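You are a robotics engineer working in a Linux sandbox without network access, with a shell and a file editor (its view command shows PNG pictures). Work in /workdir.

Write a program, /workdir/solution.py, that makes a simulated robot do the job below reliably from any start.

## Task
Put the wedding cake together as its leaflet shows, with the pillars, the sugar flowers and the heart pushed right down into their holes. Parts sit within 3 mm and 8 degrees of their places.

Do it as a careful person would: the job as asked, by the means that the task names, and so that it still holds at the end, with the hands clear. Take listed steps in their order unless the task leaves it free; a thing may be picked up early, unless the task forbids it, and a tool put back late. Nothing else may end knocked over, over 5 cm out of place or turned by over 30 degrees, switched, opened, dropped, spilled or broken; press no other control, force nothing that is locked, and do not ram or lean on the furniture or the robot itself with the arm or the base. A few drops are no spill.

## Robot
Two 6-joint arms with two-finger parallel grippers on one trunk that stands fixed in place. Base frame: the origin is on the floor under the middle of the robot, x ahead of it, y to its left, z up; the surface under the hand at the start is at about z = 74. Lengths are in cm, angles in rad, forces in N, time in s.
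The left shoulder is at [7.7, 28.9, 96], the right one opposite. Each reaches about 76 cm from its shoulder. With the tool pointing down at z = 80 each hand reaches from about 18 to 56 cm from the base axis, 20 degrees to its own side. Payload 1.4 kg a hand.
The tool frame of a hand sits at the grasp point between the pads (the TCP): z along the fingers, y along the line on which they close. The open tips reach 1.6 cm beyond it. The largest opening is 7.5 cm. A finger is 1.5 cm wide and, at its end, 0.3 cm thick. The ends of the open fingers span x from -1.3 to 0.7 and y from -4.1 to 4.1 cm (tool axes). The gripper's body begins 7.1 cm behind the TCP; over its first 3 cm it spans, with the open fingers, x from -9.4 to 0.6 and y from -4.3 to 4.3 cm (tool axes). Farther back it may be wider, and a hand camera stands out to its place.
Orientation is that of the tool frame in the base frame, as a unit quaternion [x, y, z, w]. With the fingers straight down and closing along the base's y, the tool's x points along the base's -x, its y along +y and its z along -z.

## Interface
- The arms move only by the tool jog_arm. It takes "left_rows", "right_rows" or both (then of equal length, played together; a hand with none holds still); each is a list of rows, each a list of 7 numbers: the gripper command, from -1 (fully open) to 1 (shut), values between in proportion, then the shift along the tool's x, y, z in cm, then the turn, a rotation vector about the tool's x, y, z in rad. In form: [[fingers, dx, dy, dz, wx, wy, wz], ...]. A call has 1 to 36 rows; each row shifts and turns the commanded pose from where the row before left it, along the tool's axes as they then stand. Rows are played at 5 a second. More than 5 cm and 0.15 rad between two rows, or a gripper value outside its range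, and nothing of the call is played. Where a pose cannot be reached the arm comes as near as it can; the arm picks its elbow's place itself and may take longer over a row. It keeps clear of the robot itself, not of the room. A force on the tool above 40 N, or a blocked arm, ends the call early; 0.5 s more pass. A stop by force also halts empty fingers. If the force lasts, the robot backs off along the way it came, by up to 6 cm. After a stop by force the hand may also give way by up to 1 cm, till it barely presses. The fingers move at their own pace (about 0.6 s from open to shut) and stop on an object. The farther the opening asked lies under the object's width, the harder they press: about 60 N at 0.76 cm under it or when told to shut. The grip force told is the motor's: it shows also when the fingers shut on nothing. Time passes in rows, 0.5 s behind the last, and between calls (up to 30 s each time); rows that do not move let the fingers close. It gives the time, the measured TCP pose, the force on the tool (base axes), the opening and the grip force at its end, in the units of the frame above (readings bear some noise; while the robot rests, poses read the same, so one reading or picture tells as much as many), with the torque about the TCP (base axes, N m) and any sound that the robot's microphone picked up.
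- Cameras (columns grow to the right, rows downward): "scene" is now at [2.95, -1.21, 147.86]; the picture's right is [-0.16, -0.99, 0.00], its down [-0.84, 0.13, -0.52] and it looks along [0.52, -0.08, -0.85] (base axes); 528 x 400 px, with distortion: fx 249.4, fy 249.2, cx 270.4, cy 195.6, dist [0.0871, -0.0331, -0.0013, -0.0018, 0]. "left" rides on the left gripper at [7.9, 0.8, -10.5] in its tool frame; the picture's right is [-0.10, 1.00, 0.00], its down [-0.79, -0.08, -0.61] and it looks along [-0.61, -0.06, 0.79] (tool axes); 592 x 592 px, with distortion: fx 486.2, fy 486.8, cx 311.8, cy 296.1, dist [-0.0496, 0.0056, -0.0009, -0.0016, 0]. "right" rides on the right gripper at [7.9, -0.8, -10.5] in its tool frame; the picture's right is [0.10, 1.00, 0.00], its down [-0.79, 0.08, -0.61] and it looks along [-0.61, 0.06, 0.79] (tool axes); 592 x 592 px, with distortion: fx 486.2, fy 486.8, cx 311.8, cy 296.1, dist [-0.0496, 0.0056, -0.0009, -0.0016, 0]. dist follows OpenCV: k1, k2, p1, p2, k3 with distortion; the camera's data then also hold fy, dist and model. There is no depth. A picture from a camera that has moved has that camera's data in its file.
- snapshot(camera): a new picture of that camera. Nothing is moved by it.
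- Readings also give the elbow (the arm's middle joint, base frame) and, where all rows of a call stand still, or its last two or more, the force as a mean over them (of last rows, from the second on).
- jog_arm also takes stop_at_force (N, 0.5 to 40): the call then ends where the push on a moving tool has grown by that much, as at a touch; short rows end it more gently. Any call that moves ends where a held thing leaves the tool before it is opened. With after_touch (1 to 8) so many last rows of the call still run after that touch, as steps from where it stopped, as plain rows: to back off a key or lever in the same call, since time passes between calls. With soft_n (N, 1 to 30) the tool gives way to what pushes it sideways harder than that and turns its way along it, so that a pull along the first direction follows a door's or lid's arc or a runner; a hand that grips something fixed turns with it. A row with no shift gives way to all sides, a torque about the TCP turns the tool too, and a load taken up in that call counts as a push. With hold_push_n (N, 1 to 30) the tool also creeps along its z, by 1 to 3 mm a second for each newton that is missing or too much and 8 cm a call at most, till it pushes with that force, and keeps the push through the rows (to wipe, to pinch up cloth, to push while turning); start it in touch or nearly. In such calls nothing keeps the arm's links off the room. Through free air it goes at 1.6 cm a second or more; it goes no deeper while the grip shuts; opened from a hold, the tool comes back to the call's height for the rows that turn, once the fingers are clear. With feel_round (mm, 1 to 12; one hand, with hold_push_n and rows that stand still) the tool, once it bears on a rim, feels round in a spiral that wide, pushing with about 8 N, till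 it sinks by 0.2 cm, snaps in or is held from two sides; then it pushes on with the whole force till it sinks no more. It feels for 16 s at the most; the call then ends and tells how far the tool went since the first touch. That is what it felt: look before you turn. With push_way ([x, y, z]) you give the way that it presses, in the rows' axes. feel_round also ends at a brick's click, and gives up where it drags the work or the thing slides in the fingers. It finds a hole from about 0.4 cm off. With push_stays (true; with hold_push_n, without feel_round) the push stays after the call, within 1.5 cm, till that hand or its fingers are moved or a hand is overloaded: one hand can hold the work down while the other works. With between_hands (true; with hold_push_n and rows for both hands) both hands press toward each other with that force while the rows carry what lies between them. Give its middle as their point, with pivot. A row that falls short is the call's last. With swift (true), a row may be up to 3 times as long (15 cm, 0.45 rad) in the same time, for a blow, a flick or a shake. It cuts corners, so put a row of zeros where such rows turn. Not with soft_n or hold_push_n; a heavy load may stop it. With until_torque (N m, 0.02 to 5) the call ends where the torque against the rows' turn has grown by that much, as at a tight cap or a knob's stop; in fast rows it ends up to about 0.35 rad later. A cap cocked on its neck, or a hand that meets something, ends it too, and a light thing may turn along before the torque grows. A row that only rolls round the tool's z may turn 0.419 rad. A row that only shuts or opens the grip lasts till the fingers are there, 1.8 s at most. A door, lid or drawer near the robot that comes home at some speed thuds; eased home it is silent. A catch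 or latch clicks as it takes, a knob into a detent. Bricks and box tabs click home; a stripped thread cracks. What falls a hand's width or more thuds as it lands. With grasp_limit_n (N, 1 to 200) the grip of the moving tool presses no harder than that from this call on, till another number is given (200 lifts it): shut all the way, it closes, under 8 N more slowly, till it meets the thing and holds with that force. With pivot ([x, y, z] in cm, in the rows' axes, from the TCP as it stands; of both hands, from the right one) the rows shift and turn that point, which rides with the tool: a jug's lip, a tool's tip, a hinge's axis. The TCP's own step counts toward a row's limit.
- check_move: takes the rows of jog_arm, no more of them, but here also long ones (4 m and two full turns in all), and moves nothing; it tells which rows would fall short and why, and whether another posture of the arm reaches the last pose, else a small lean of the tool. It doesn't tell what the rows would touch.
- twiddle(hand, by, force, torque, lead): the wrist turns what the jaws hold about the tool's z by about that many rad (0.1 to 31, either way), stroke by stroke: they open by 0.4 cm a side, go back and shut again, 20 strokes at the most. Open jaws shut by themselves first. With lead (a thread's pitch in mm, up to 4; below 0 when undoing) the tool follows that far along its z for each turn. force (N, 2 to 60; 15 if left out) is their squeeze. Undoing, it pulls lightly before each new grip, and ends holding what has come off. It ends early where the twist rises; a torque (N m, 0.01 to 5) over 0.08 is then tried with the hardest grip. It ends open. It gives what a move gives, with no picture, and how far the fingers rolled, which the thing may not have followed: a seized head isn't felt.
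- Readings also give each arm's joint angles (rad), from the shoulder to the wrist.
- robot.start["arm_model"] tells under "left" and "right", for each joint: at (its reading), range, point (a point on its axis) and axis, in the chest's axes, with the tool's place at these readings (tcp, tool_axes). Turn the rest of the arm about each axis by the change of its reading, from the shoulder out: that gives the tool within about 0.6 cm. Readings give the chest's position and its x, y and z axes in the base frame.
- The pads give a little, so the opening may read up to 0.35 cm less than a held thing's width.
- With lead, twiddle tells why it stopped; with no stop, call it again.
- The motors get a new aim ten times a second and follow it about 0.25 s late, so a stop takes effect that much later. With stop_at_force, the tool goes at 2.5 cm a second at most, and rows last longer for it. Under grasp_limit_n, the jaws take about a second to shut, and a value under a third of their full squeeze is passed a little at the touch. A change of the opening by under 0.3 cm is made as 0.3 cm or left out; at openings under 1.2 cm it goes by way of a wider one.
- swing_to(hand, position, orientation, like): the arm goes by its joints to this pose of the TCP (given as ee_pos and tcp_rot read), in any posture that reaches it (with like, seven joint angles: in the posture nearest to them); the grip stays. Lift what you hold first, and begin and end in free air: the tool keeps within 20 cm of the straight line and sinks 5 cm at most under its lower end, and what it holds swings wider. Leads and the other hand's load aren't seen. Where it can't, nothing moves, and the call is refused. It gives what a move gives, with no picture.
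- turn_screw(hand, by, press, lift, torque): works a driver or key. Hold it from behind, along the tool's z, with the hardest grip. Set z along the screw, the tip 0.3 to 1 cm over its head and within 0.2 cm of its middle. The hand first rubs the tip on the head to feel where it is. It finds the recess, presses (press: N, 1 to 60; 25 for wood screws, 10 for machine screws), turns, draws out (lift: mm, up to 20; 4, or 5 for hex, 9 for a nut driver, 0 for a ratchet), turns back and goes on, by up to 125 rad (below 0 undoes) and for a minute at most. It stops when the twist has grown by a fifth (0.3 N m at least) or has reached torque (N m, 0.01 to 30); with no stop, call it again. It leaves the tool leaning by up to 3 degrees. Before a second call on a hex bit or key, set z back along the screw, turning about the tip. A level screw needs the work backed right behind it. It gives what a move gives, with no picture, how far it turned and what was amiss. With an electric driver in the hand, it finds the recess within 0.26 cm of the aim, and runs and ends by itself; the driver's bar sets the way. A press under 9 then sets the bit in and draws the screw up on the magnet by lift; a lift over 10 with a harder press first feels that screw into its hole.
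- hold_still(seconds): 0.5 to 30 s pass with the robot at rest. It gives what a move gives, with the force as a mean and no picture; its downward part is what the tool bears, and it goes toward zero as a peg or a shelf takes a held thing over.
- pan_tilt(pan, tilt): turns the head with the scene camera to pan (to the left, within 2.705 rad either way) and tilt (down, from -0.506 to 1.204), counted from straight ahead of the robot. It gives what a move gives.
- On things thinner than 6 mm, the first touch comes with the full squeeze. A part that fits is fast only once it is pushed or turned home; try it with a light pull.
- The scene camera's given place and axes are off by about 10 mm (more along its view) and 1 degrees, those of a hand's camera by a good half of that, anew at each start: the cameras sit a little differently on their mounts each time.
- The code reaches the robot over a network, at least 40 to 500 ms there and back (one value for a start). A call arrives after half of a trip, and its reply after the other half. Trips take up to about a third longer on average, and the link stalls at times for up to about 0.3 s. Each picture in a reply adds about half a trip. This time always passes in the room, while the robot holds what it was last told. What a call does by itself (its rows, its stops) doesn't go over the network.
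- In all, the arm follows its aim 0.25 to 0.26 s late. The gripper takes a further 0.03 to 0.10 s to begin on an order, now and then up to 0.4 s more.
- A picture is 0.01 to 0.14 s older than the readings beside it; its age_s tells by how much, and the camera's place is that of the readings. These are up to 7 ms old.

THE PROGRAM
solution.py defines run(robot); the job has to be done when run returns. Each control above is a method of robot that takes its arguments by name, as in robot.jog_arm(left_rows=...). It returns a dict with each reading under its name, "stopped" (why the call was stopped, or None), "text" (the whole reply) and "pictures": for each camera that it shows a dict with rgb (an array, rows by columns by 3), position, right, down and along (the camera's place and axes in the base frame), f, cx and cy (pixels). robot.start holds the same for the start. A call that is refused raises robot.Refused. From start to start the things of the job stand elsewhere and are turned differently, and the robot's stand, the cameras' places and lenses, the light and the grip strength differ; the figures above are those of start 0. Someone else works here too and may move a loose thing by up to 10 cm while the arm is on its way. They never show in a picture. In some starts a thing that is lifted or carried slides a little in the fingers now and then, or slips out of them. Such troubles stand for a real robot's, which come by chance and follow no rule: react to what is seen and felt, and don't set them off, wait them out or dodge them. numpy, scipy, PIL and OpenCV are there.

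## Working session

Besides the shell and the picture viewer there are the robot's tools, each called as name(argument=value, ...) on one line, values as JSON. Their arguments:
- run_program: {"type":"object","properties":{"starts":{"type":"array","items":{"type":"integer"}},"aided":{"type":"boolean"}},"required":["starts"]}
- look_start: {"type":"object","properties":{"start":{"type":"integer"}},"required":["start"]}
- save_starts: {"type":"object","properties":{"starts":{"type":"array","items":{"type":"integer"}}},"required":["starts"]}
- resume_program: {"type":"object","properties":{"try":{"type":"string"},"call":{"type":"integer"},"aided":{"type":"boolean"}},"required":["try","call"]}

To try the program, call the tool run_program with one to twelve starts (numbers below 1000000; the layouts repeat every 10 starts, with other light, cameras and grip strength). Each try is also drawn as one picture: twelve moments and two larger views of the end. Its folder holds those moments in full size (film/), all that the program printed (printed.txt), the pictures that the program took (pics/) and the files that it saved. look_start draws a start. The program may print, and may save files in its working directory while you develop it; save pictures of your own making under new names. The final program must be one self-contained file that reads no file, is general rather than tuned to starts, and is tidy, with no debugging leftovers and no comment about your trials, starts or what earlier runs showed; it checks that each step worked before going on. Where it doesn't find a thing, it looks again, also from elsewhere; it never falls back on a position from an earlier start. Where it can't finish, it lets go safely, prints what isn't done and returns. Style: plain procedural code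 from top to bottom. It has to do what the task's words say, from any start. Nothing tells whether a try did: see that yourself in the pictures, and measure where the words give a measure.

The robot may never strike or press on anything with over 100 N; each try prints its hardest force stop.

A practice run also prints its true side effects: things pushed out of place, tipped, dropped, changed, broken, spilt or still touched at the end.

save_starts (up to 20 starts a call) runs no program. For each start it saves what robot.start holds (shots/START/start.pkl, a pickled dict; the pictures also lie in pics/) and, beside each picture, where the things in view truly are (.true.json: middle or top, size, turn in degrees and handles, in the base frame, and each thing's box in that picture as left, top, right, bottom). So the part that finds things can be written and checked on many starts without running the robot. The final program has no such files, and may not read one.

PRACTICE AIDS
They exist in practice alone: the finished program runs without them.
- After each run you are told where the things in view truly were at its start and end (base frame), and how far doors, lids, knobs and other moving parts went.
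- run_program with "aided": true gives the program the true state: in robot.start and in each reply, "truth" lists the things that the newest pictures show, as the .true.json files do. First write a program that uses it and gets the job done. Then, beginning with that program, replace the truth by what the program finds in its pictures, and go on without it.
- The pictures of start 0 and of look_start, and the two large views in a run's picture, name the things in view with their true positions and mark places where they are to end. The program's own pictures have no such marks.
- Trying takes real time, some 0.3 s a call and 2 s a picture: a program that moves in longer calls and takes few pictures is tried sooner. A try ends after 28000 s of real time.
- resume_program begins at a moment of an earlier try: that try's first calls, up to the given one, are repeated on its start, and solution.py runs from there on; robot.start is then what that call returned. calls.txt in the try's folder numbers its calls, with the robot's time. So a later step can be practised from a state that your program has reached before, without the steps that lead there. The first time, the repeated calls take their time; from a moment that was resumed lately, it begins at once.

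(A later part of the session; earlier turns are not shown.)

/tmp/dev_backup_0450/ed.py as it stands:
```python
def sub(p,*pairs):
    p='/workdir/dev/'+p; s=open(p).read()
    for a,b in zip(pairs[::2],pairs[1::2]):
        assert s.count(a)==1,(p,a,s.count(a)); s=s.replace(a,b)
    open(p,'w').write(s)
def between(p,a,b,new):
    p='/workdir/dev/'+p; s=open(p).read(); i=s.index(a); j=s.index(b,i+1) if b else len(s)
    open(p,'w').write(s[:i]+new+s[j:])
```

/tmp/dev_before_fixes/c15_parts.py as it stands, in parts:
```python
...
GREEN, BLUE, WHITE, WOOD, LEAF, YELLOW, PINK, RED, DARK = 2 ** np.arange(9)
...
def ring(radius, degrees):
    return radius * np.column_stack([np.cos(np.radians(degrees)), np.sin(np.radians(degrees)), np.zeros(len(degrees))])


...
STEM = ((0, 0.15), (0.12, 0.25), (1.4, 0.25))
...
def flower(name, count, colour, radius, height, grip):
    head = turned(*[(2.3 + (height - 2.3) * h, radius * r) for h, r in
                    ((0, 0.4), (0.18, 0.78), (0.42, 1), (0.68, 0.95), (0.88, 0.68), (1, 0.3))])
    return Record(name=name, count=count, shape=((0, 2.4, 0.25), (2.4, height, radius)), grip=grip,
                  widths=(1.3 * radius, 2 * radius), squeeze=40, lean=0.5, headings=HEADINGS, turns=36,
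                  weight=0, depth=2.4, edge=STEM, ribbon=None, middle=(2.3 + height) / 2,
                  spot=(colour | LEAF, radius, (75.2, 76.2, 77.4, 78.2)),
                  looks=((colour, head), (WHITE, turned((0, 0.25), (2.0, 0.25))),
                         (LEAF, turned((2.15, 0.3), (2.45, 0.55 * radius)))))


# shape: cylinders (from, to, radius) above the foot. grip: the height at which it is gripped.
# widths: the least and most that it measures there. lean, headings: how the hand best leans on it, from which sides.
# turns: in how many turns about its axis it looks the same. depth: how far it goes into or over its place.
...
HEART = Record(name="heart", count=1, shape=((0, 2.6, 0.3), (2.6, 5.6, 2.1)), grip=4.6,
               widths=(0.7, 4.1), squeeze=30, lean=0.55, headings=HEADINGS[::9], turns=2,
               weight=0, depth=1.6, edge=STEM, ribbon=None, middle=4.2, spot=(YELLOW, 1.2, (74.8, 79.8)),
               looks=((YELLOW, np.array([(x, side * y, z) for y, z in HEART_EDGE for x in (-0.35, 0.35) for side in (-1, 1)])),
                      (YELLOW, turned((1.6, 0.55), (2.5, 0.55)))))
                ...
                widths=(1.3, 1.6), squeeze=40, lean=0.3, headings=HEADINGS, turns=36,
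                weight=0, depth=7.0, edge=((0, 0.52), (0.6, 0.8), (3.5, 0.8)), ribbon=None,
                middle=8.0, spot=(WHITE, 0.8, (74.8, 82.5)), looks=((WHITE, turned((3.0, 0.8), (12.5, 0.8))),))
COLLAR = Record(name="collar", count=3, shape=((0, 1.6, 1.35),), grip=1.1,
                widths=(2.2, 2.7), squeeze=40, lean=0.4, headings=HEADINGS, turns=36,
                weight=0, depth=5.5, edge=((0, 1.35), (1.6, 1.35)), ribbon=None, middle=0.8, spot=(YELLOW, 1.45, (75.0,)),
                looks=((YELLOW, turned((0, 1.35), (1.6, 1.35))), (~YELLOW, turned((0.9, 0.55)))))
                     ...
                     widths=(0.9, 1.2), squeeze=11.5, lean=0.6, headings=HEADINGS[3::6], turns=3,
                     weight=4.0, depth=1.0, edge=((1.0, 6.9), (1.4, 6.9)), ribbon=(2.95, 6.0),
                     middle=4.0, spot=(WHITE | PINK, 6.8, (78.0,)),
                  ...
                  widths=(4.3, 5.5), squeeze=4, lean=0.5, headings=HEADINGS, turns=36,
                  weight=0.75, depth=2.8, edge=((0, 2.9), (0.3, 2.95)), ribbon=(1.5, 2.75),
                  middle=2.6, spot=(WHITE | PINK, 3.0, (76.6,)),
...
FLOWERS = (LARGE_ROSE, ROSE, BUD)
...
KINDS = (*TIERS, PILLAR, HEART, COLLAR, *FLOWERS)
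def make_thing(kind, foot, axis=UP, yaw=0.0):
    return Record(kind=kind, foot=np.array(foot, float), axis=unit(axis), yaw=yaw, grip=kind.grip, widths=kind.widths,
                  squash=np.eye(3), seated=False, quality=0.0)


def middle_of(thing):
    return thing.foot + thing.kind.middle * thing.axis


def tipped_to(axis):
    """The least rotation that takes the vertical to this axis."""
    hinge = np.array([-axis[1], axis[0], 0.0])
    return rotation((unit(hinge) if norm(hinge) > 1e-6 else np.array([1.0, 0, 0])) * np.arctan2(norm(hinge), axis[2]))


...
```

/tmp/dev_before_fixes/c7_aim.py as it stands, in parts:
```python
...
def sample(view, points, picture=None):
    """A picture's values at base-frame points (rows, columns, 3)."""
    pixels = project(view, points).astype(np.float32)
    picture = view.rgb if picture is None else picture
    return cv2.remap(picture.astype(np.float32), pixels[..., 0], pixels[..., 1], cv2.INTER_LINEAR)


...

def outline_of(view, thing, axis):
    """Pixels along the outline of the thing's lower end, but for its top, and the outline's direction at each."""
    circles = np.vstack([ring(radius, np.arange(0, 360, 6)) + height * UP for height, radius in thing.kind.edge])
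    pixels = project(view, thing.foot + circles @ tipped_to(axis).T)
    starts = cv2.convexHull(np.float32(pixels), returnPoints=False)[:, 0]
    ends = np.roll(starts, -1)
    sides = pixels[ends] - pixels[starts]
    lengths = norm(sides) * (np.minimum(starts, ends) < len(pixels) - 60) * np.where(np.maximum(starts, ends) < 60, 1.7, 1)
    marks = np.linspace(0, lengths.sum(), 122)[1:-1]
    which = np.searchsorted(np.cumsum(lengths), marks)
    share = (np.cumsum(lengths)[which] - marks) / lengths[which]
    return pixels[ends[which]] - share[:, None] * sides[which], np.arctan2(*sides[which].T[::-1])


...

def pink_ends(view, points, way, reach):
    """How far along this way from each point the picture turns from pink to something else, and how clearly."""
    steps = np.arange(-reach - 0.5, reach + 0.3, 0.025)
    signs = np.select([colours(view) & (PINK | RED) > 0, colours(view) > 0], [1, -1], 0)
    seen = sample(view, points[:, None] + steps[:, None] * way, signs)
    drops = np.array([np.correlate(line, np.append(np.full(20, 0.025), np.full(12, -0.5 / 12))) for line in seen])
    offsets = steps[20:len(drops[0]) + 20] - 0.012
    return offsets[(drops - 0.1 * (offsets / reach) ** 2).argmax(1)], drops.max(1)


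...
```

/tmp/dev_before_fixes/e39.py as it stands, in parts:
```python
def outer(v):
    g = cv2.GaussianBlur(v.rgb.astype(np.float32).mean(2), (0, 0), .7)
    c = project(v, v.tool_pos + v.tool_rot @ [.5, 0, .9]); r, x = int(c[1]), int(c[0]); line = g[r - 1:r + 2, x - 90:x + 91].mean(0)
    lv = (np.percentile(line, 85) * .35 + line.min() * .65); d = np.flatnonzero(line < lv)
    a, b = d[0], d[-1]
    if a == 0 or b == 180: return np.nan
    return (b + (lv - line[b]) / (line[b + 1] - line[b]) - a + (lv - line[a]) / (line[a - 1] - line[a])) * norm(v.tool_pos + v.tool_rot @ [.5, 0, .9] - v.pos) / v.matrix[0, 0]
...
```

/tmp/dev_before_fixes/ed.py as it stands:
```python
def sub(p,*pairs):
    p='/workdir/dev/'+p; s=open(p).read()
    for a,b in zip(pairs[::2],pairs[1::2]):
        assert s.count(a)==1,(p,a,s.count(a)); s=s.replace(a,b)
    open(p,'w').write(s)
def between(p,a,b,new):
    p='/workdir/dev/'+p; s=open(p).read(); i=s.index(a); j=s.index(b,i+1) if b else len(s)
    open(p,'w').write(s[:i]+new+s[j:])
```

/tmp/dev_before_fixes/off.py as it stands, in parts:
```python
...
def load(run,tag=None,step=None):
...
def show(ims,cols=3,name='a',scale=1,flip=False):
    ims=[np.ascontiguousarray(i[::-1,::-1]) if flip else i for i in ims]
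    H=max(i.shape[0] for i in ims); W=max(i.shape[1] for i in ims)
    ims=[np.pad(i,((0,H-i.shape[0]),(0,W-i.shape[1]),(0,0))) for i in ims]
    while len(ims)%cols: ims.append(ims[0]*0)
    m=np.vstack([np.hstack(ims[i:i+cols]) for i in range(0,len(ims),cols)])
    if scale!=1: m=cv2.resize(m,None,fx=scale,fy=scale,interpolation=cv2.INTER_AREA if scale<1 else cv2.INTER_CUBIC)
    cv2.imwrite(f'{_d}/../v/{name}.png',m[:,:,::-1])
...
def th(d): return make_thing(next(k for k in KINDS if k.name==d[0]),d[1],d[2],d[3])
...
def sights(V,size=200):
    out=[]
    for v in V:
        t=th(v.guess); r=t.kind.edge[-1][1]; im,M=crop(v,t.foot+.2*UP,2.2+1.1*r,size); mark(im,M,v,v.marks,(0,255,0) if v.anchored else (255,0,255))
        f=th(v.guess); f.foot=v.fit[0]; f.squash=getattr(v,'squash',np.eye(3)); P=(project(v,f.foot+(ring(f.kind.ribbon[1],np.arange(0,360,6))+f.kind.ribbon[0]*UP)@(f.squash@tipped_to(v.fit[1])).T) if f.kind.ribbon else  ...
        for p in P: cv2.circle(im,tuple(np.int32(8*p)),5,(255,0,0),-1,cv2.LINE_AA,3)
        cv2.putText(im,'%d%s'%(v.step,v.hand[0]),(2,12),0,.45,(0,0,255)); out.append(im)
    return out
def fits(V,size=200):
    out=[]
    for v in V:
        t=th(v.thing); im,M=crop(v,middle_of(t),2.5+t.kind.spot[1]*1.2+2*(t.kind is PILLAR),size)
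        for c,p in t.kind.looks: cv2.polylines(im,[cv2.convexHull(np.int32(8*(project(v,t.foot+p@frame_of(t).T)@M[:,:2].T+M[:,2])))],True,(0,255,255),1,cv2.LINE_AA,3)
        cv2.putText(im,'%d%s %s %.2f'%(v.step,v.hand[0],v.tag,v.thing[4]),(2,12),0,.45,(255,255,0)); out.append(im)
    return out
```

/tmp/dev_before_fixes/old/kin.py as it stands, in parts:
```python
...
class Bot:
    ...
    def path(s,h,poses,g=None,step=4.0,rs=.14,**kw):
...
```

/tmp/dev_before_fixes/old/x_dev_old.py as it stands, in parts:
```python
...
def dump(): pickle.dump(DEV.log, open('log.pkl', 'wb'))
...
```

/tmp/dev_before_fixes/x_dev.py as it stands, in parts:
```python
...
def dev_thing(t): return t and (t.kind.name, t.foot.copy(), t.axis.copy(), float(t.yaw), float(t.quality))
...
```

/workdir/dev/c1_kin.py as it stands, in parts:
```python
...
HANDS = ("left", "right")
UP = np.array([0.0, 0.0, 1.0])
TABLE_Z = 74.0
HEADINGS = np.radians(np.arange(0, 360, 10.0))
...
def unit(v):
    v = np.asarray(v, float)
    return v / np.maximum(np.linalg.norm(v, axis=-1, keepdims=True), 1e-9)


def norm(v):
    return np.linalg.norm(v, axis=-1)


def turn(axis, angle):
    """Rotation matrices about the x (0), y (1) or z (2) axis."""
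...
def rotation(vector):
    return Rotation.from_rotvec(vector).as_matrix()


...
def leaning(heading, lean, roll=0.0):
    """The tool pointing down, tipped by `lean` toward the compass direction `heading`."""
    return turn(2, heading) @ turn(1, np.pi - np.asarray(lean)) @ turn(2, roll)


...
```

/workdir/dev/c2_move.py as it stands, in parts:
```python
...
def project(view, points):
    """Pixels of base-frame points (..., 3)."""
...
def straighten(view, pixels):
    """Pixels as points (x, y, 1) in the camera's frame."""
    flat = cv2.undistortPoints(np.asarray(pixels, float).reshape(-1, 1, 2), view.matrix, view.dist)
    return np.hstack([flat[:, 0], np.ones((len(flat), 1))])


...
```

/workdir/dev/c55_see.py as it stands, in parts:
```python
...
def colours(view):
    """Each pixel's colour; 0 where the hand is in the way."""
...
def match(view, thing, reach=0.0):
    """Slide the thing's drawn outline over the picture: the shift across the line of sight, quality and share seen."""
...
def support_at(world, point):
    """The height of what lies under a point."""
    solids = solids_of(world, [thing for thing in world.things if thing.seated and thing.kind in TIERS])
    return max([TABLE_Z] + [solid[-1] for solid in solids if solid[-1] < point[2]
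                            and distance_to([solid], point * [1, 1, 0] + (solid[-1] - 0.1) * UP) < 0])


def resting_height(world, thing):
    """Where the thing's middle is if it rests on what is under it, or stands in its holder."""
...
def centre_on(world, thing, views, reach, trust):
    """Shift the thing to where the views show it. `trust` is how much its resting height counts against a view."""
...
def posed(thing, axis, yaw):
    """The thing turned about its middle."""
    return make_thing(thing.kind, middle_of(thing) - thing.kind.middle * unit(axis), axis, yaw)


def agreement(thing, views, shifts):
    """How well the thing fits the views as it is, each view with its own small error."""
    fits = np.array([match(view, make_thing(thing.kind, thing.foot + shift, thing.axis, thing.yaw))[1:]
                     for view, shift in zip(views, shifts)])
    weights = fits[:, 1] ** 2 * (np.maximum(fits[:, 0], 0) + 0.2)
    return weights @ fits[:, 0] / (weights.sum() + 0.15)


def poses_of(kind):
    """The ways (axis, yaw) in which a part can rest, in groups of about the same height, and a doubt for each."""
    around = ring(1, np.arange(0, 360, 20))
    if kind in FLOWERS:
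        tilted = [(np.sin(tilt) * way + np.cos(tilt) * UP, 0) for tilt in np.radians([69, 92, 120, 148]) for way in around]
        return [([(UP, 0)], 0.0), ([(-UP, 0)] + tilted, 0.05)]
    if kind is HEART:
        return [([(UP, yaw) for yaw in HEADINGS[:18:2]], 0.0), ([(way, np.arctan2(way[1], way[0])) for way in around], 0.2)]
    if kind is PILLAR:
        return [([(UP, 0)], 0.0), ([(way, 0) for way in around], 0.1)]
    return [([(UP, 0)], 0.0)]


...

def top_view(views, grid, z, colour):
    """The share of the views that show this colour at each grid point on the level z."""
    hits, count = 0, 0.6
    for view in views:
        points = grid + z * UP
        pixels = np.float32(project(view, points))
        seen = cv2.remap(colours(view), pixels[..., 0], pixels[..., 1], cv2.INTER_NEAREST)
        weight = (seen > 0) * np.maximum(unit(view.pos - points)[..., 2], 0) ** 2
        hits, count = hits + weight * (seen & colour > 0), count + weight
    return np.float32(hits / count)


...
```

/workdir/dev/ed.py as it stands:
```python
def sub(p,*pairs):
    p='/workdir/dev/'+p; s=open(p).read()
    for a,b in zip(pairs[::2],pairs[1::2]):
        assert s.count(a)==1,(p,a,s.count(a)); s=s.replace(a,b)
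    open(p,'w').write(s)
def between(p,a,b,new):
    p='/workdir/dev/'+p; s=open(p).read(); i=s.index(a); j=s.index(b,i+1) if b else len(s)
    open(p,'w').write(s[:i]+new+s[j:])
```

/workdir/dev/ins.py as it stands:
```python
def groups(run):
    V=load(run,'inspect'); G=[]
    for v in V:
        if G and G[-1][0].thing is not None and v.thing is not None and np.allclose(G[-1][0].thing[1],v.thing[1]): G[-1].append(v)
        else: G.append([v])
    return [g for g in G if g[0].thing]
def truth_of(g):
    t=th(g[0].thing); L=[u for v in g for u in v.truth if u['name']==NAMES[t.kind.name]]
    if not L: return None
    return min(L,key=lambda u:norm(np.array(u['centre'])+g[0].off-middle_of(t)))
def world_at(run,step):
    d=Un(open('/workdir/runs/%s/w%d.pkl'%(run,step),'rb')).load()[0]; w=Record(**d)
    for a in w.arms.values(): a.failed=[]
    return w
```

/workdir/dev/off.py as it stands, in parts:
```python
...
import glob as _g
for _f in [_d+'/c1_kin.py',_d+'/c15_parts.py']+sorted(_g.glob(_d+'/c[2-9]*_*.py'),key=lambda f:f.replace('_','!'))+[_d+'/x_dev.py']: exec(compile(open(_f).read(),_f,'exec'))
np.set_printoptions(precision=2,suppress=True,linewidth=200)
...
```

View /workdir/v/a.png

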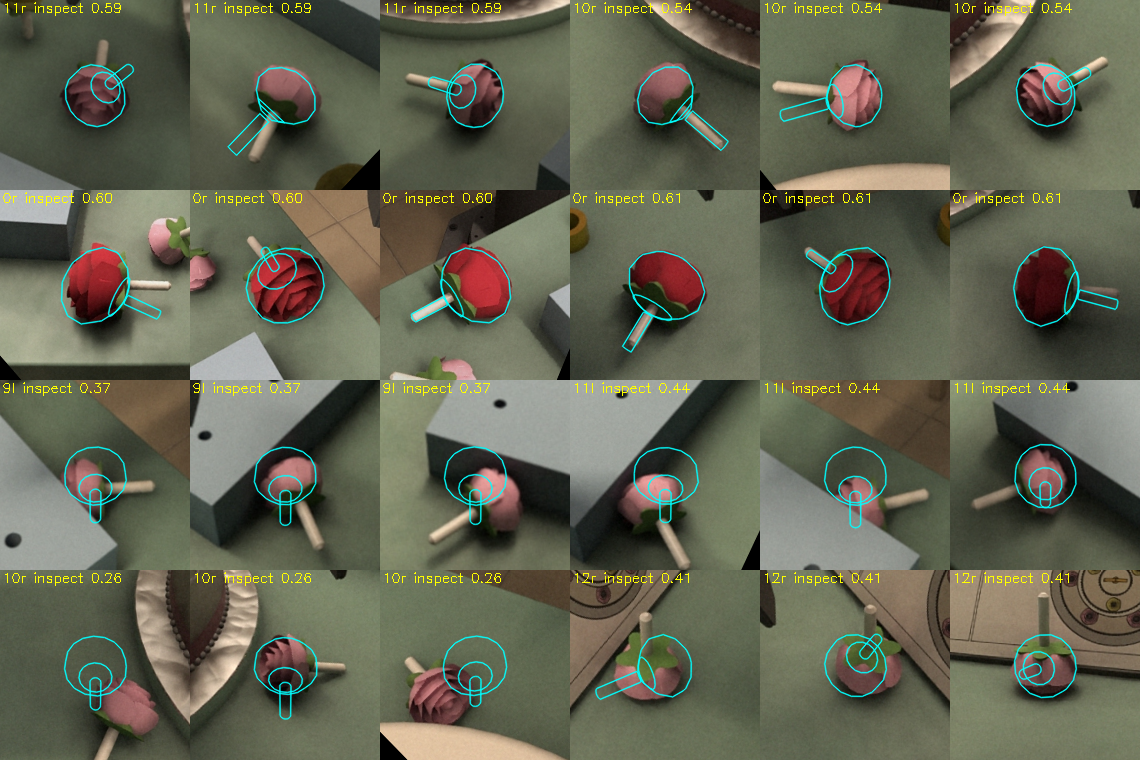

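```bash
cd /workdir; python3 - <<'E'
exec(open('/workdir/dev/ed.py').read())
between('c55_see.py','def poses_of(kind)','def top_view','''def stem_axis(flower, views):
    """The axis with which a fallen flower's stem best covers a pale streak beside its head in all the views."""
    tilts, headings = (a.ravel() for a in np.meshgrid(np.radians(np.arange(57, 181, 3.0)), np.radians(np.arange(0, 360, 4.0))))
    axes, total = leaning(headings, np.pi - tilts)[:, :, 2], 0
    for view in views:
        middle = middle_of(flower) + match(view, flower, 0.5)[0]
        ray = unit(middle - view.pos)
        points = middle + axes[:, None] * (np.array([-0.6, 0.1, 0.4, 0.7, 1.0, 1.3, 1.6]) - flower.kind.middle)[:, None]
        side = 0.55 * unit(np.cross(axes, ray))[:, None]
        pale = cv2.GaussianBlur(np.float32(colours(view) & (WHITE | WOOD) > 0), (0, 0), 2.0)
        streak = sample(view, points, pale) - np.maximum(sample(view, points + side, pale), sample(view, points - side, pale))
        hidden = (axes @ ray < 0)[:, None] & (norm(np.cross(points - middle, ray)) < flower.kind.spot[1])
        total += np.where(hidden, 0.2, np.maximum(streak, 0)) @ [-1, 1, 1, 1, 1, 1, 1]
    return unit(np.maximum(total - 0.93 * total.max(), 0) * (axes @ axes[total.argmax()] > 0.95) @ axes + 1e-6 * axes[total.argmax()])


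def turn_to_fit(thing, views):
    """The fallen or standing part turned to the direction in which it best fits the views."""
    if thing.kind in FLOWERS:
        return thing if thing.axis[2] > 0.9 else posed(thing, stem_axis(thing, views), 0.0)
    standing = thing.axis[2] > 0.9
    if standing and thing.kind is not HEART:
        return thing
    for turns in (HEADINGS[:18 if standing else 36:2], (0, -0.2, 0.2), (0, -0.1, 0.1), (0, -0.05, 0.05)):
        shifts = [match(view, thing, 0.5)[0] for view in views]
        thing = max((posed(thing, turn(2, angle) @ thing.axis, thing.yaw + angle) for angle in turns),
                    key=lambda trial: agreement(trial, views, shifts))
    return thing


def fit_thing(world, rough, views, reach):
    """The pose, near this one, in which the part best fits the views."""
    kind, best = rough.kind, rough
    views = [view for view, shown in zip(views, centre_on(world, rough, views, reach, 0.05)) if shown]
    if rough.quality < 0.08:
        return rough
    views = sorted(views, key=lambda view: -np.prod(match(view, rough, 0.6)[1:]))[:5]
    ray, rough.quality = middle_of(rough) - views[0].pos, 0.0
    for axis, doubt in ((UP, 0.0), *kind.fallen):
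        thing = posed(rough, axis, 0.0)
        rise = resting_height(world, thing) - middle_of(thing)[2]
        if abs(rise) > 2.6:
            continue
        thing.foot += ray * rise / ray[2]
        centre_on(world, thing, views, 0.9, 2.0)
        for _ in range(2 if kind in FLOWERS and axis[2] < 0.9 else 1):
            thing = turn_to_fit(thing, views)
            centre_on(world, thing, views, 0.6, 2.0)
        thing.quality -= doubt
        if thing.axis[2] < 0.9 or kind not in (*FLOWERS, HEART) or support_at(world, middle_of(thing)) > 76.5:
            best = max(best, thing, key=lambda thing: thing.quality)
    return best


''')
sub('c15_parts.py','''                  weight=0, depth=2.4, edge=STEM,''','''                  fallen=((-UP, 0.05),), weight=0, depth=2.4, edge=STEM,''',
'''               weight=0, depth=1.6, edge=STEM,''','''               fallen=((AHEAD, 0.2),), weight=0, depth=1.6, edge=STEM,''',
'''                weight=0, depth=7.0,''','''                fallen=((AHEAD, 0.1),), weight=0, depth=7.0,''',
'''                weight=0, depth=5.5,''','''                fallen=(), weight=0, depth=5.5,''',
'''                     weight=4.0,''','''                     fallen=(), weight=4.0,''',
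'''                  weight=0.75,''','''                  fallen=(), weight=0.75,''',
'''# widths: the least''','''# fallen: an axis that it may have when it has fallen over, and how unlikely that is.
# widths: the least''')
sub('c1_kin.py','UP = np.array([0.0, 0.0, 1.0])\n','AHEAD, UP = np.array([1.0, 0.0, 0.0]), np.array([0.0, 0.0, 1.0])\n')
E
cat > dev/t_fl.py <<'E'
exec(open('/workdir/dev/ins.py').read())
import time
ims=[]; t0=time.time()
for s in SS:
    run='045_start%d'%s; out=[]
    for i,g in enumerate(groups(run)):
        t=th(g[0].thing)
        if t.kind not in FLOWERS: continue
        u=truth_of(g)
        if u is None: continue
        w=world_at(run,g[0].step); t=fit_thing(w,t,g,2.0)
        tilt=np.degrees(np.arccos(t.axis[2].clip(-1,1))); c=t.foot+t.axis*t.kind.shape[-1][1]/2
        e=np.array(u['centre'])+g[0].off-c
        if u.get('tilt',0)>8 or tilt>8: out.append('%d:%s %d/%d q%.2f e%.1f'%(i,t.kind.name[0],tilt,u.get('tilt',0),t.quality,norm(e)))
        if abs(tilt-u.get('tilt',0))>9:
            for v in g: v.thing=dev_thing(t)
            f=fits(g,190); ims+=f+[f[0]*0]*(3-len(f))
    print(s,' | '.join(out))
print(time.time()-t0)
if ims: show(ims[:24],6)
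E
dev/o <<'E'
SS=range(40,50); exec(open('/workdir/dev/t_fl.py').read())
E
```

```text
40 0:l 86/87 q0.63 e0.3 | 1:l 61/62 q0.63 e0.3
41 0:l 179/180 q0.49 e0.3 | 1:l 64/62 q0.62 e0.4 | 9:r 179/180 q0.45 e0.3 | 11:r 73/69 q0.64 e0.3 | 12:r 179/180 q0.46 e0.4 | 13:r 87/87 q0.68 e0.4 | 14:r 137/139 q0.56 e0.3 | 15:r 91/87 q0.71 e0.3 | 16:r 91/87 q0.65 e0.4 | 17:r 73/69 q0.70 e0.2 | 18:r 127/125 q0.52 e0.2 | 19:r 87/87 q0.68 e0.5
42 0:l 135/2 q0.02 e0.8 | 10:r 90/87 q0.69 e0.4 | 11:r 89/87 q0.68 e0.2 | 12:r 73/69 q0.67 e0.1 | 13:r 70/69 q0.66 e0.2 | 14:r 142/139 q0.59 e0.3 | 15:r 140/139 q0.56 e0.4 | 16:r 142/139 q0.54 e0.4 | 17:r 70/69 q0.72 e0.4 | 18:r 176/180 q0.35 e0.2 | 19:r 179/180 q0.40 e0.5 | 20:r 179/180 q0.41 e0.4 | 21:r 175/180 q0.40 e0.5 | 22:r 179/180 q0.35 e0.5 | 23:r 178/180 q0.36 e0.5 | 24:r 173/180 q0.41 e0.3 | 25:r 175/180 q0.39 e0.4 | 26:r 179/180 q0.37 e0.4 | 27:r 178/180 q0.44 e0.5
43 10:r 76/69 q0.59 e0.4 | 11:r 74/69 q0.67 e0.4 | 13:r 141/139 q0.54 e0.4 | 14:r 137/139 q0.52 e0.6 | 15:r 89/87 q0.62 e0.3
44 0:l 90/87 q0.69 e0.4
45 0:l 63/62 q0.69 e0.3 | 1:l 66/62 q0.69 e0.4 | 12:r 88/87 q0.70 e0.2 | 13:r 81/0 q-0.13 e7.2
46 0:l 64/62 q0.68 e0.3 | 7:r 95/2 q0.09 e1.0 | 8:r 67/69 q0.66 e0.2 | 10:r 82/87 q0.44 e0.2 | 11:r 88/87 q0.65 e0.6 | 13:r 89/87 q0.48 e0.1 | 14:r 91/87 q0.51 e0.3 | 15:r 89/87 q0.49 e0.1 | 16:r 93/87 q0.48 e0.3 | 17:r 95/87 q0.41 e0.2 | 18:r 91/87 q0.56 e0.3 | 19:r 72/69 q0.67 e0.3 | 20:r 73/69 q0.67 e0.5 | 21:r 86/87 q0.68 e0.1 | 22:r 70/69 q0.70 e0.6
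47 0:l 154/1 q0.02 e1.9
48 0:l 87/87 q0.69 e0.3 | 1:l 63/62 q0.62 e0.4 | 12:r 91/87 q0.68 e0.3 | 13:r 91/87 q0.69 e0.2 | 14:r 71/69 q0.66 e0.2
49 9:r 88/87 q0.68 e0.6 | 12:r 179/180 q0.45 e1.0 | 13:r 90/87 q0.68 e0.5 | 14:r 88/87 q0.66 e0.6 | 15:r 71/69 q0.70 e0.5
21.173057556152344
```

```bash
cd /workdir; dev/o <<'E'
exec(open('/workdir/dev/ins.py').read())
ims=[]
for s,i in ((42,0),(46,7),(47,0)):
    run='045_start%d'%s; g=groups(run)[i]; w=world_at(run,g[0].step); t=th(g[0].thing); b=w.fixtures['block'][0]
    print(s,g[0].thing,truth_of(g)['centre'],support_at(w,middle_of(t)),(middle_of(t)[:2]-b[:2])@turn(2,b[2])[:2,:2],b)
    ims+=fits(g,190)
for s in range(40,50):
    w=world_at('045_start%d'%s,0); b=w.fixtures['block'][0]
    print(s,[np.round((middle_of(t)[:2]-b[:2])@turn(2,b[2])[:2,:2],1).tolist() for t in w.things if t.kind in (*FLOWERS,HEART) and t.axis[2]>.9])
show(ims,9)
E
```

```text
42 ('large rose', array([ 48.85, -22.49,  74.06]), array([0., 0., 1.]), 0.0, 0.6948331885142005) [49.4, -22.4, 76.6] 74.0 [10.31 10.04] (np.float64(38.53959844082535), np.float64(-32.525796840300956), np.float64(1.3322676295501878e-15), 8.5, 10.5, 0, 77.2)
46 ('rose', array([31.43,  7.03, 74.09]), array([0., 0., 1.]), 0.0, 0.7123351225539858) [32.3, 6.9, 76.2] 74.0 [-6.73 29.82] (np.float64(38.15823862091981), np.float64(-22.78953182502491), np.float64(1.3322676295501878e-15), 8.5, 10.5, 0, 77.2)
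47 ('large rose', array([ 34.07, -17.58,  74.05]), array([0., 0., 1.]), 0.0, 0.6322189601018784) [34.0, -17.4, 76.6] 74.0 [-10.    20.53] (np.float64(44.06947798567184), np.float64(-38.113107333368475), np.float64(1.3322676295501878e-15), 8.5, 10.5, 0, 77.2)
40 [[5.4, -2.7], [-12.5, -9.7], [-5.2, -22.9], [-6.7, 20.9], [-10.5, -1.5], [11.5, -5.9]]
41 [[-13.8, -6.4], [5.4, -2.6], [-7.9, -19.2], [-11.2, 18.2], [-11.2, 7.8], [-10.3, 29.4], [-6.0, -14.9]]
42 [[5.4, -2.6], [-12.0, 2.4], [-12.1, -5.2], [5.0, -17.4], [-12.3, 13.4], [-10.6, -9.8], [10.8, 1.6], [10.5, 10.1]]
43 [[5.7, -2.4], [0.2, 2.9], [-10.6, 35.6], [11.9, -12.3], [12.4, 6.9], [-9.4, 27.2], [5.8, 2.9], [3.8, -19.7], [-11.3, -14.4]]
44 [[5.5, -2.5], [-11.9, 12.6], [-10.3, 18.3], [-11.1, -3.2], [0.8, -20.1], [10.7, -10.4]]
45 [[-7.4, -16.3], [-13.1, -12.7], [10.8, -5.2], [11.3, -0.1], [-10.5, 10.4], [-0.0, -2.6], [-2.8, 17.3], [-8.8, -4.2]]
46 [[5.7, -2.6], [6.8, 12.5], [2.7, -19.3], [8.2, -20.2], [-7.4, 22.7], [-11.2, -3.5], [-10.7, 8.5], [10.9, -6.8], [-6.4, 29.6]]
47 [[5.8, -2.5], [-10.9, 14.7], [11.2, 12.8], [3.4, -20.9], [11.3, 0.3], [-13.0, -9.9], [-8.1, -15.2], [-11.2, -3.0], [11.1, -14.4], [-9.9, 20.5]]
48 [[5.4, -2.3], [-9.5, 14.3], [0.6, -17.2], [6.2, -15.5], [-6.4, -19.1], [-0.1, 8.2], [10.9, -7.6], [11.7, 8.6], [-12.3, -8.7], [-10.9, -3.2]]
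49 [[5.4, -2.3], [-11.1, 17.8], [11.4, 4.2], [-13.7, 0.1], [-7.5, -13.8], [0.7, -22.1], [4.3, 12.7], [-10.9, 26.4], [11.6, -4.4]]
```

View /workdir/v/a.png

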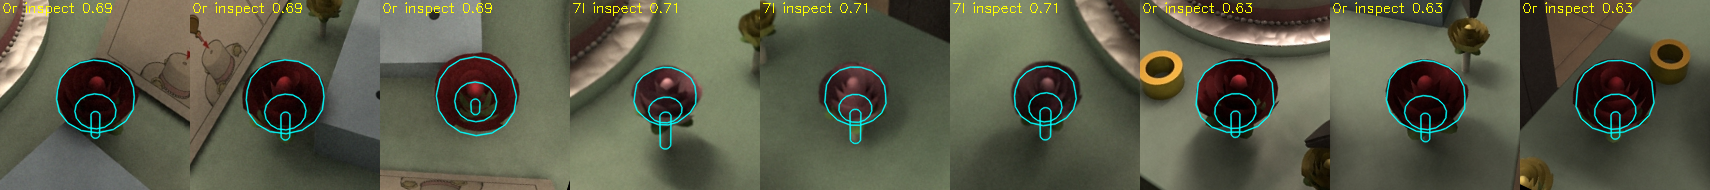

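```bash
cd /workdir; python3 - <<'E'
exec(open('/workdir/dev/ed.py').read())
sub('c55_see.py','''        if thing.axis[2] < 0.9 or kind not in (*FLOWERS, HEART) or support_at(world, middle_of(thing)) > 76.5:
            best = max(best, thing, key=lambda thing: thing.quality)
''','''        best = max(best, thing, key=lambda thing: thing.quality)
''')
sub('c15_parts.py','fallen=((-UP, 0.05),)','fallen=((-UP, 0.02),)')
E
dev/o <<'E' | tr '|' '\n' | awk '{split($(NF-2),a,"/"); if (a[1]-a[2]>8 || a[2]-a[1]>8) print}'
SS=range(40,50); exec(open('/workdir/dev/t_fl.py').read())
E
dev/o <<'E'
ims=[]
for s,step in ((41,11),(43,8),(48,9)):
    V=load('045_start%d'%s,'sight',step); print(s,len(V)); ims+=sights(V[:14:1],160)[:14]
show(ims,7)
E
```

```text
 13:r 81/0 q-0.13 e7.2
41 121
43 50
48 166awk: cmd. line:1: (FILENAME=- FNR=57) fatal: attempt to access field -1
```

View /workdir/v/a.png

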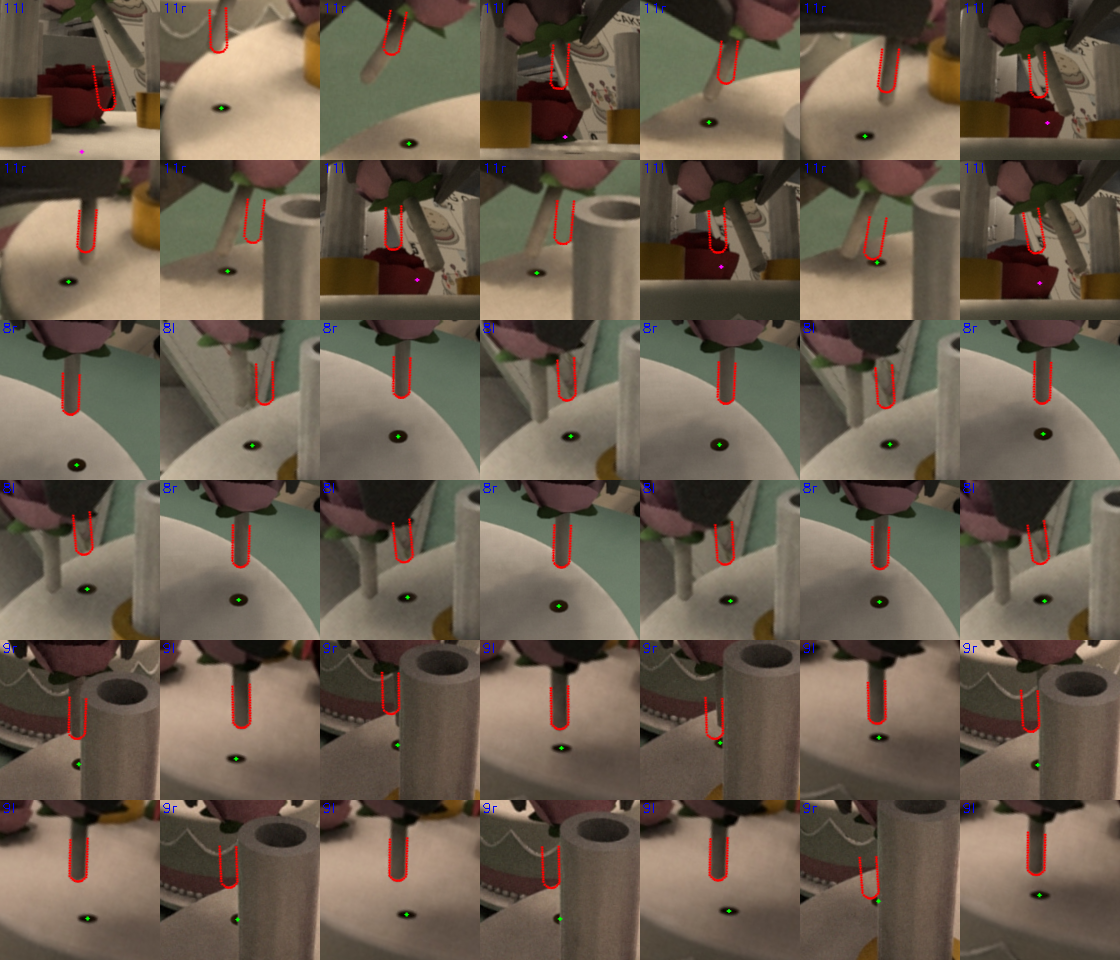

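```bash
cd /workdir; cp dev/c7_aim.py /tmp/c7_old.py; python3 - <<'E'
exec(open('/workdir/dev/ed.py').read())
between('c7_aim.py','def outline_of','def pink_ends','''def outline_of(view, thing, foot, axis):
    """Pixels along the outline of the thing's lower end, but for its top, and the outline's direction at each."""
    circles = np.vstack([ring(radius, np.arange(0, 360, 6)) + height * UP for height, radius in thing.kind.edge])
    pixels = project(view, foot + circles @ tipped_to(axis).T)
    starts = cv2.convexHull(np.float32(pixels), returnPoints=False)[:, 0]
    ends = np.roll(starts, -1)
    sides = pixels[ends] - pixels[starts]
    lengths = norm(sides) * (np.minimum(starts, ends) < len(pixels) - 60) * np.where(np.maximum(starts, ends) < 60, 1.7, 1)
    marks = np.linspace(0, lengths.sum(), 92)[1:-1]
    which = np.searchsorted(np.cumsum(lengths), marks)
    share = (np.cumsum(lengths)[which] - marks) / lengths[which]
    return pixels[ends[which]] - share[:, None] * sides[which], np.arctan2(*sides[which].T[::-1])


def edge_sums(edges, pixels, angles, slack):
    """The mean strength of edges in these directions at these pixels, for each shift of them all."""
    total, size = 0, 2 * slack + 1
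    for (column, row), angle in zip(np.rint(pixels + slack + 1).clip(0, len(edges[0]) - size).astype(int), angles):
        total = total + edges[int(round(angle * 8 / np.pi)) % 8][row:row + size, column:column + size]
    return total / len(pixels)


def trace(view, thing, reach):
    """Find the thing's outline near where it is expected: its shift across the line of sight, its axis, and how clear it is.

    With a wide reach, a stem may also have swung about the place where it is gripped.
    """
    pivot, swing = (thing.grip, 0.6) if reach > 0.9 and thing.kind.edge is STEM else (0.0, 0.2)
    ray, tilts = unit(thing.foot - view.pos), np.arange(-swing, swing + 0.01, 0.025)
    slack = int(reach * view.matrix[0, 0] / norm(thing.foot - view.pos)) + 2
    logs = cv2.GaussianBlur(np.log(view.rgb + np.float32(10)), (0, 0), 0.8)
    down, right = np.gradient(logs, axis=(0, 1))
    edges = [np.pad(np.sqrt(norm(down * np.cos(angle) - right * np.sin(angle)).clip(0, TUNE.clip)), 2 * slack + 1, constant_values=0.08)
             for angle in np.arange(8) * np.pi / 8]
    axes = rotation(np.outer(tilts, ray)) @ thing.axis
    feet, scores = thing.foot + pivot * (thing.axis - axes), []
    for foot, axis in zip(feet, axes):
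        pixels, angles = outline_of(view, thing, foot, axis)
        core = project(view, foot + np.outer(np.linspace(0.3, thing.kind.edge[-1][0], 12), axis))
        across = (core[-1] - core[0]) @ [[0, 1], [-1, 0]]
        first, second = (edge_sums(edges, pixels[half], angles[half], slack)
                         for half in np.split(np.argsort((pixels - core[0]) @ across), 2))
        clutter = edge_sums(edges, core, np.full(12, np.arctan2(*across[::-1])), slack)
        scores.append((first + second) / 2 - TUNE.two * np.abs(first - second) - TUNE.clutter * clutter * (thing.kind is not COLLAR))
    steps = np.stack(np.meshgrid(*[np.arange(-slack, slack + 1)] * 2), -1)
    scores = np.array(scores) - TUNE.shift * (norm(steps) / slack) ** 2 - TUNE.tilt * (tilts[:, None, None] / swing) ** 2
    places = project(view, feet)[:, None, None] + steps
    best = np.unravel_index(scores.argmax(), scores.shape)
    weights = np.maximum(scores - scores[best] + 0.012, 0) * (norm(places - places[best]) < 4)
    seen = unit(straighten(view, (weights[..., None] * places).sum((0, 1, 2)) / weights.sum())[0] @ view.rot.T)
    return view.pos + seen * norm(thing.foot - view.pos) - thing.foot, unit(weights.sum((1, 2)) @ axes), scores[best] - np.median(scores)


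TUNE = Record(clip=0.12, two=0.2, clutter=0.4, shift=0.035, tilt=0.015)


''')
s=open('/workdir/dev/off.py').read().replace("outline_of(v,f,v.fit[1])[0][::3]","outline_of(v,f,f.foot,v.fit[1])[0][::2]"); open('/workdir/dev/off.py','w').write(s)
E
cat > dev/t_tr.py <<'E'
import re,os,time
if not os.path.exists('/tmp/sightset.pkl'):
    D=[]
    for s in range(40,50):
        run='045_start%d'%s; L=open('/workdir/runs/%s/log.txt'%run).read().split('=== CHECKPOINT')[1:]
        good=[int(l.split()[0]) for l in L if l.count('TRY')==1 and ' IN ' in l and 'True' in l and int(l.split()[0])<13]
        V=load(run,'sight',good)
        for n in good:
            for h in HANDS:
                vs=[v for v in V if v.step==n and v.hand==h and v.reach<.9]
                if vs: v=vs[-1]; v.s=s; v.rgb=None; D.append(v)
    pickle.dump(D,open('/tmp/sightset.pkl','wb'))
D=pickle.load(open('/tmp/sightset.pkl','rb'))
for v in D: v.rgb=np.ascontiguousarray(cv2.imdecode(v.png,1)[...,::-1])
def test(D,reach,sig,sw):
    rnd=np.random.default_rng(1); E=[]; bad=[]
    for v in D:
        t=th(v.guess); t.foot,t.axis=v.fit; ray=unit(t.foot-v.pos); stem=t.kind.edge is STEM
        a=rotation(ray*np.clip(rnd.normal(),-2,2)*(sw if stem else .04))@t.axis; d=np.clip(rnd.normal(size=3),-2,2)*sig; d-=ray*(d@ray)
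        g=make_thing(t.kind,t.foot+d+(t.grip*stem*(reach>.9))*(t.axis-a),a); sh,ax,c=trace(v,g,reach); e=norm(np.cross(g.foot+sh-t.foot,ray)); E.append((e,c))
        if e>.15: b=Record(**vars(v)); b.fit=(g.foot+sh,ax); bad.append(b)
    E=np.array(E); return E,bad
E
dev/o <<'E'
exec(open('/workdir/dev/t_tr.py').read()); print(len(D),[sum(v.guess[0]==k.name for v in D) for k in KINDS])
for two,cl in ((0,0),(.2,0),(.2,.4),(.3,.7)):
    TUNE.two,TUNE.clutter=two,cl; t0=time.time()
    E,bad=test(D,1.,.3,.25); print(two,cl,'bad',[(b.s,b.step,b.hand[0]) for b in bad],'med %.3f'%np.median(E[:,0]),'clar good',np.percentile(E[E[:,0]<.15,1],[0,5,50]),'bad',E[E[:,0]>.15,1],'%.2f s'%((time.time()-t0)/len(D)))
    if cl==.4: show(sights(bad,180),7)
E
```

```text
172 [0, 0, 48, 0, 44, 16, 64, 0]
0 0 bad [(40, 1, 'l'), (41, 8, 'l'), (41, 9, 'l'), (45, 9, 'r'), (48, 7, 'r')] med 0.013 clar good [0.11 0.14 0.19] bad [0.17 0.19 0.15 0.14 0.14] 0.13 s
0.2 0 bad [(40, 1, 'l'), (41, 8, 'l'), (41, 9, 'l'), (41, 9, 'r'), (45, 9, 'r'), (48, 7, 'r'), (49, 6, 'l'), (49, 9, 'r')] med 0.014 clar good [0.11 0.15 0.2 ] bad [0.19 0.19 0.16 0.16 0.14 0.14 0.15 0.11] 0.12 s
0.2 0.4 bad [(40, 1, 'l'), (41, 8, 'l'), (41, 9, 'l'), (41, 9, 'r'), (48, 7, 'r'), (49, 6, 'l'), (49, 9, 'r')] med 0.017 clar good [0.11 0.15 0.22] bad [0.19 0.2  0.19 0.17 0.12 0.15 0.13] 0.12 s
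0.3 0.7 bad [(40, 1, 'l'), (41, 8, 'l'), (41, 9, 'l'), (41, 9, 'r'), (48, 7, 'r'), (49, 6, 'l'), (49, 9, 'r'), (49, 10, 'l')] med 0.021 clar good [0.12 0.15 0.23] bad [0.2  0.2  0.22 0.19 0.13 0.15 0.16 0.25] 0.12 s
```

View /workdir/v/a.png

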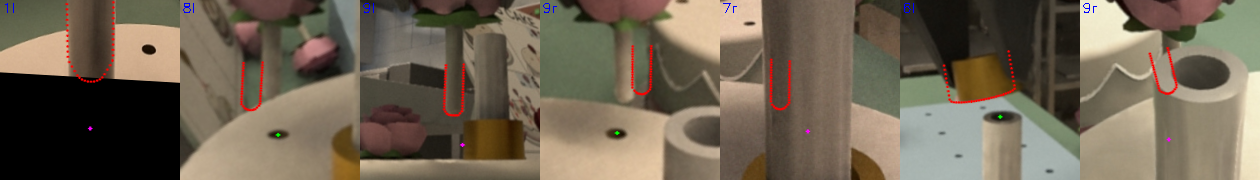

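```bash
cd /workdir; python3 - <<'E'
exec(open('/workdir/dev/ed.py').read())
sub('c7_aim.py','''        scores.append((first + second) / 2 - TUNE.two * np.abs(first - second) - TUNE.clutter * clutter * (thing.kind is not COLLAR))
''','''        inside = edge_sums([foreign] * 8, 0.6 * pixels[::3] + 0.4 * core[6], angles[::3], slack)
        scores.append((first + second) / 2 - TUNE.two * np.abs(first - second) - TUNE.colour * inside
                      - TUNE.clutter * clutter * (thing.kind is not COLLAR))
''','''    axes = rotation(np.outer(tilts, ray)) @ thing.axis
''','''    foreign = np.pad(np.float32(colours(view) & (GREEN | LEAF | DARK) > 0), 2 * slack + 1)
    axes = rotation(np.outer(tilts, ray)) @ thing.axis
''','tilt=0.015)','tilt=0.015, colour=0.08)')
E
dev/o <<'E'
exec(open('/workdir/dev/t_tr.py').read())
for two,cl,co in ((0,0,.08),(.1,.3,.05),(.1,.3,.1),(.2,.4,.16)):
    TUNE.two,TUNE.clutter,TUNE.colour=two,cl,co; t0=time.time()
    E,bad=test(D,1.,.3,.25); print(two,cl,co,'bad',[(b.s,b.step,b.hand[0]) for b in bad],'med %.3f'%np.median(E[:,0]),'clar good',np.percentile(E[E[:,0]<.15,1],[0,5,50]),'bad',E[E[:,0]>.15,1])
TUNE.two,TUNE.clutter,TUNE.colour=.1,.3,.1
ims=[]
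for s,step in ((41,11),(43,8)):
    V=load('045_start%d'%s,'sight',step)[:14]
    for v in V:
        t=th(v.guess); sh,ax,c=trace(v,t,1.); v.fit=(t.foot+sh,ax); v.step=int(100*c)
    ims+=sights(V,160)
show(ims,7)
E
```

```text
0 0 0.08 bad [(40, 1, 'l'), (41, 9, 'l'), (45, 9, 'r'), (48, 7, 'r')] med 0.013 clar good [0.11 0.15 0.19] bad [0.18 0.16 0.13 0.15]
0.1 0.3 0.05 bad [(40, 1, 'l'), (41, 9, 'l'), (48, 7, 'r'), (49, 9, 'r')] med 0.016 clar good [0.11 0.15 0.21] bad [0.19 0.18 0.13 0.12]
0.1 0.3 0.1 bad [(40, 1, 'l'), (41, 9, 'l'), (48, 7, 'r'), (49, 9, 'r')] med 0.016 clar good [0.12 0.16 0.21] bad [0.19 0.18 0.13 0.12]
0.2 0.4 0.16 bad [(40, 1, 'l'), (41, 9, 'l'), (48, 7, 'r'), (49, 6, 'l'), (49, 9, 'r')] med 0.017 clar good [0.12 0.16 0.22] bad [0.2  0.19 0.13 0.15 0.13]
```

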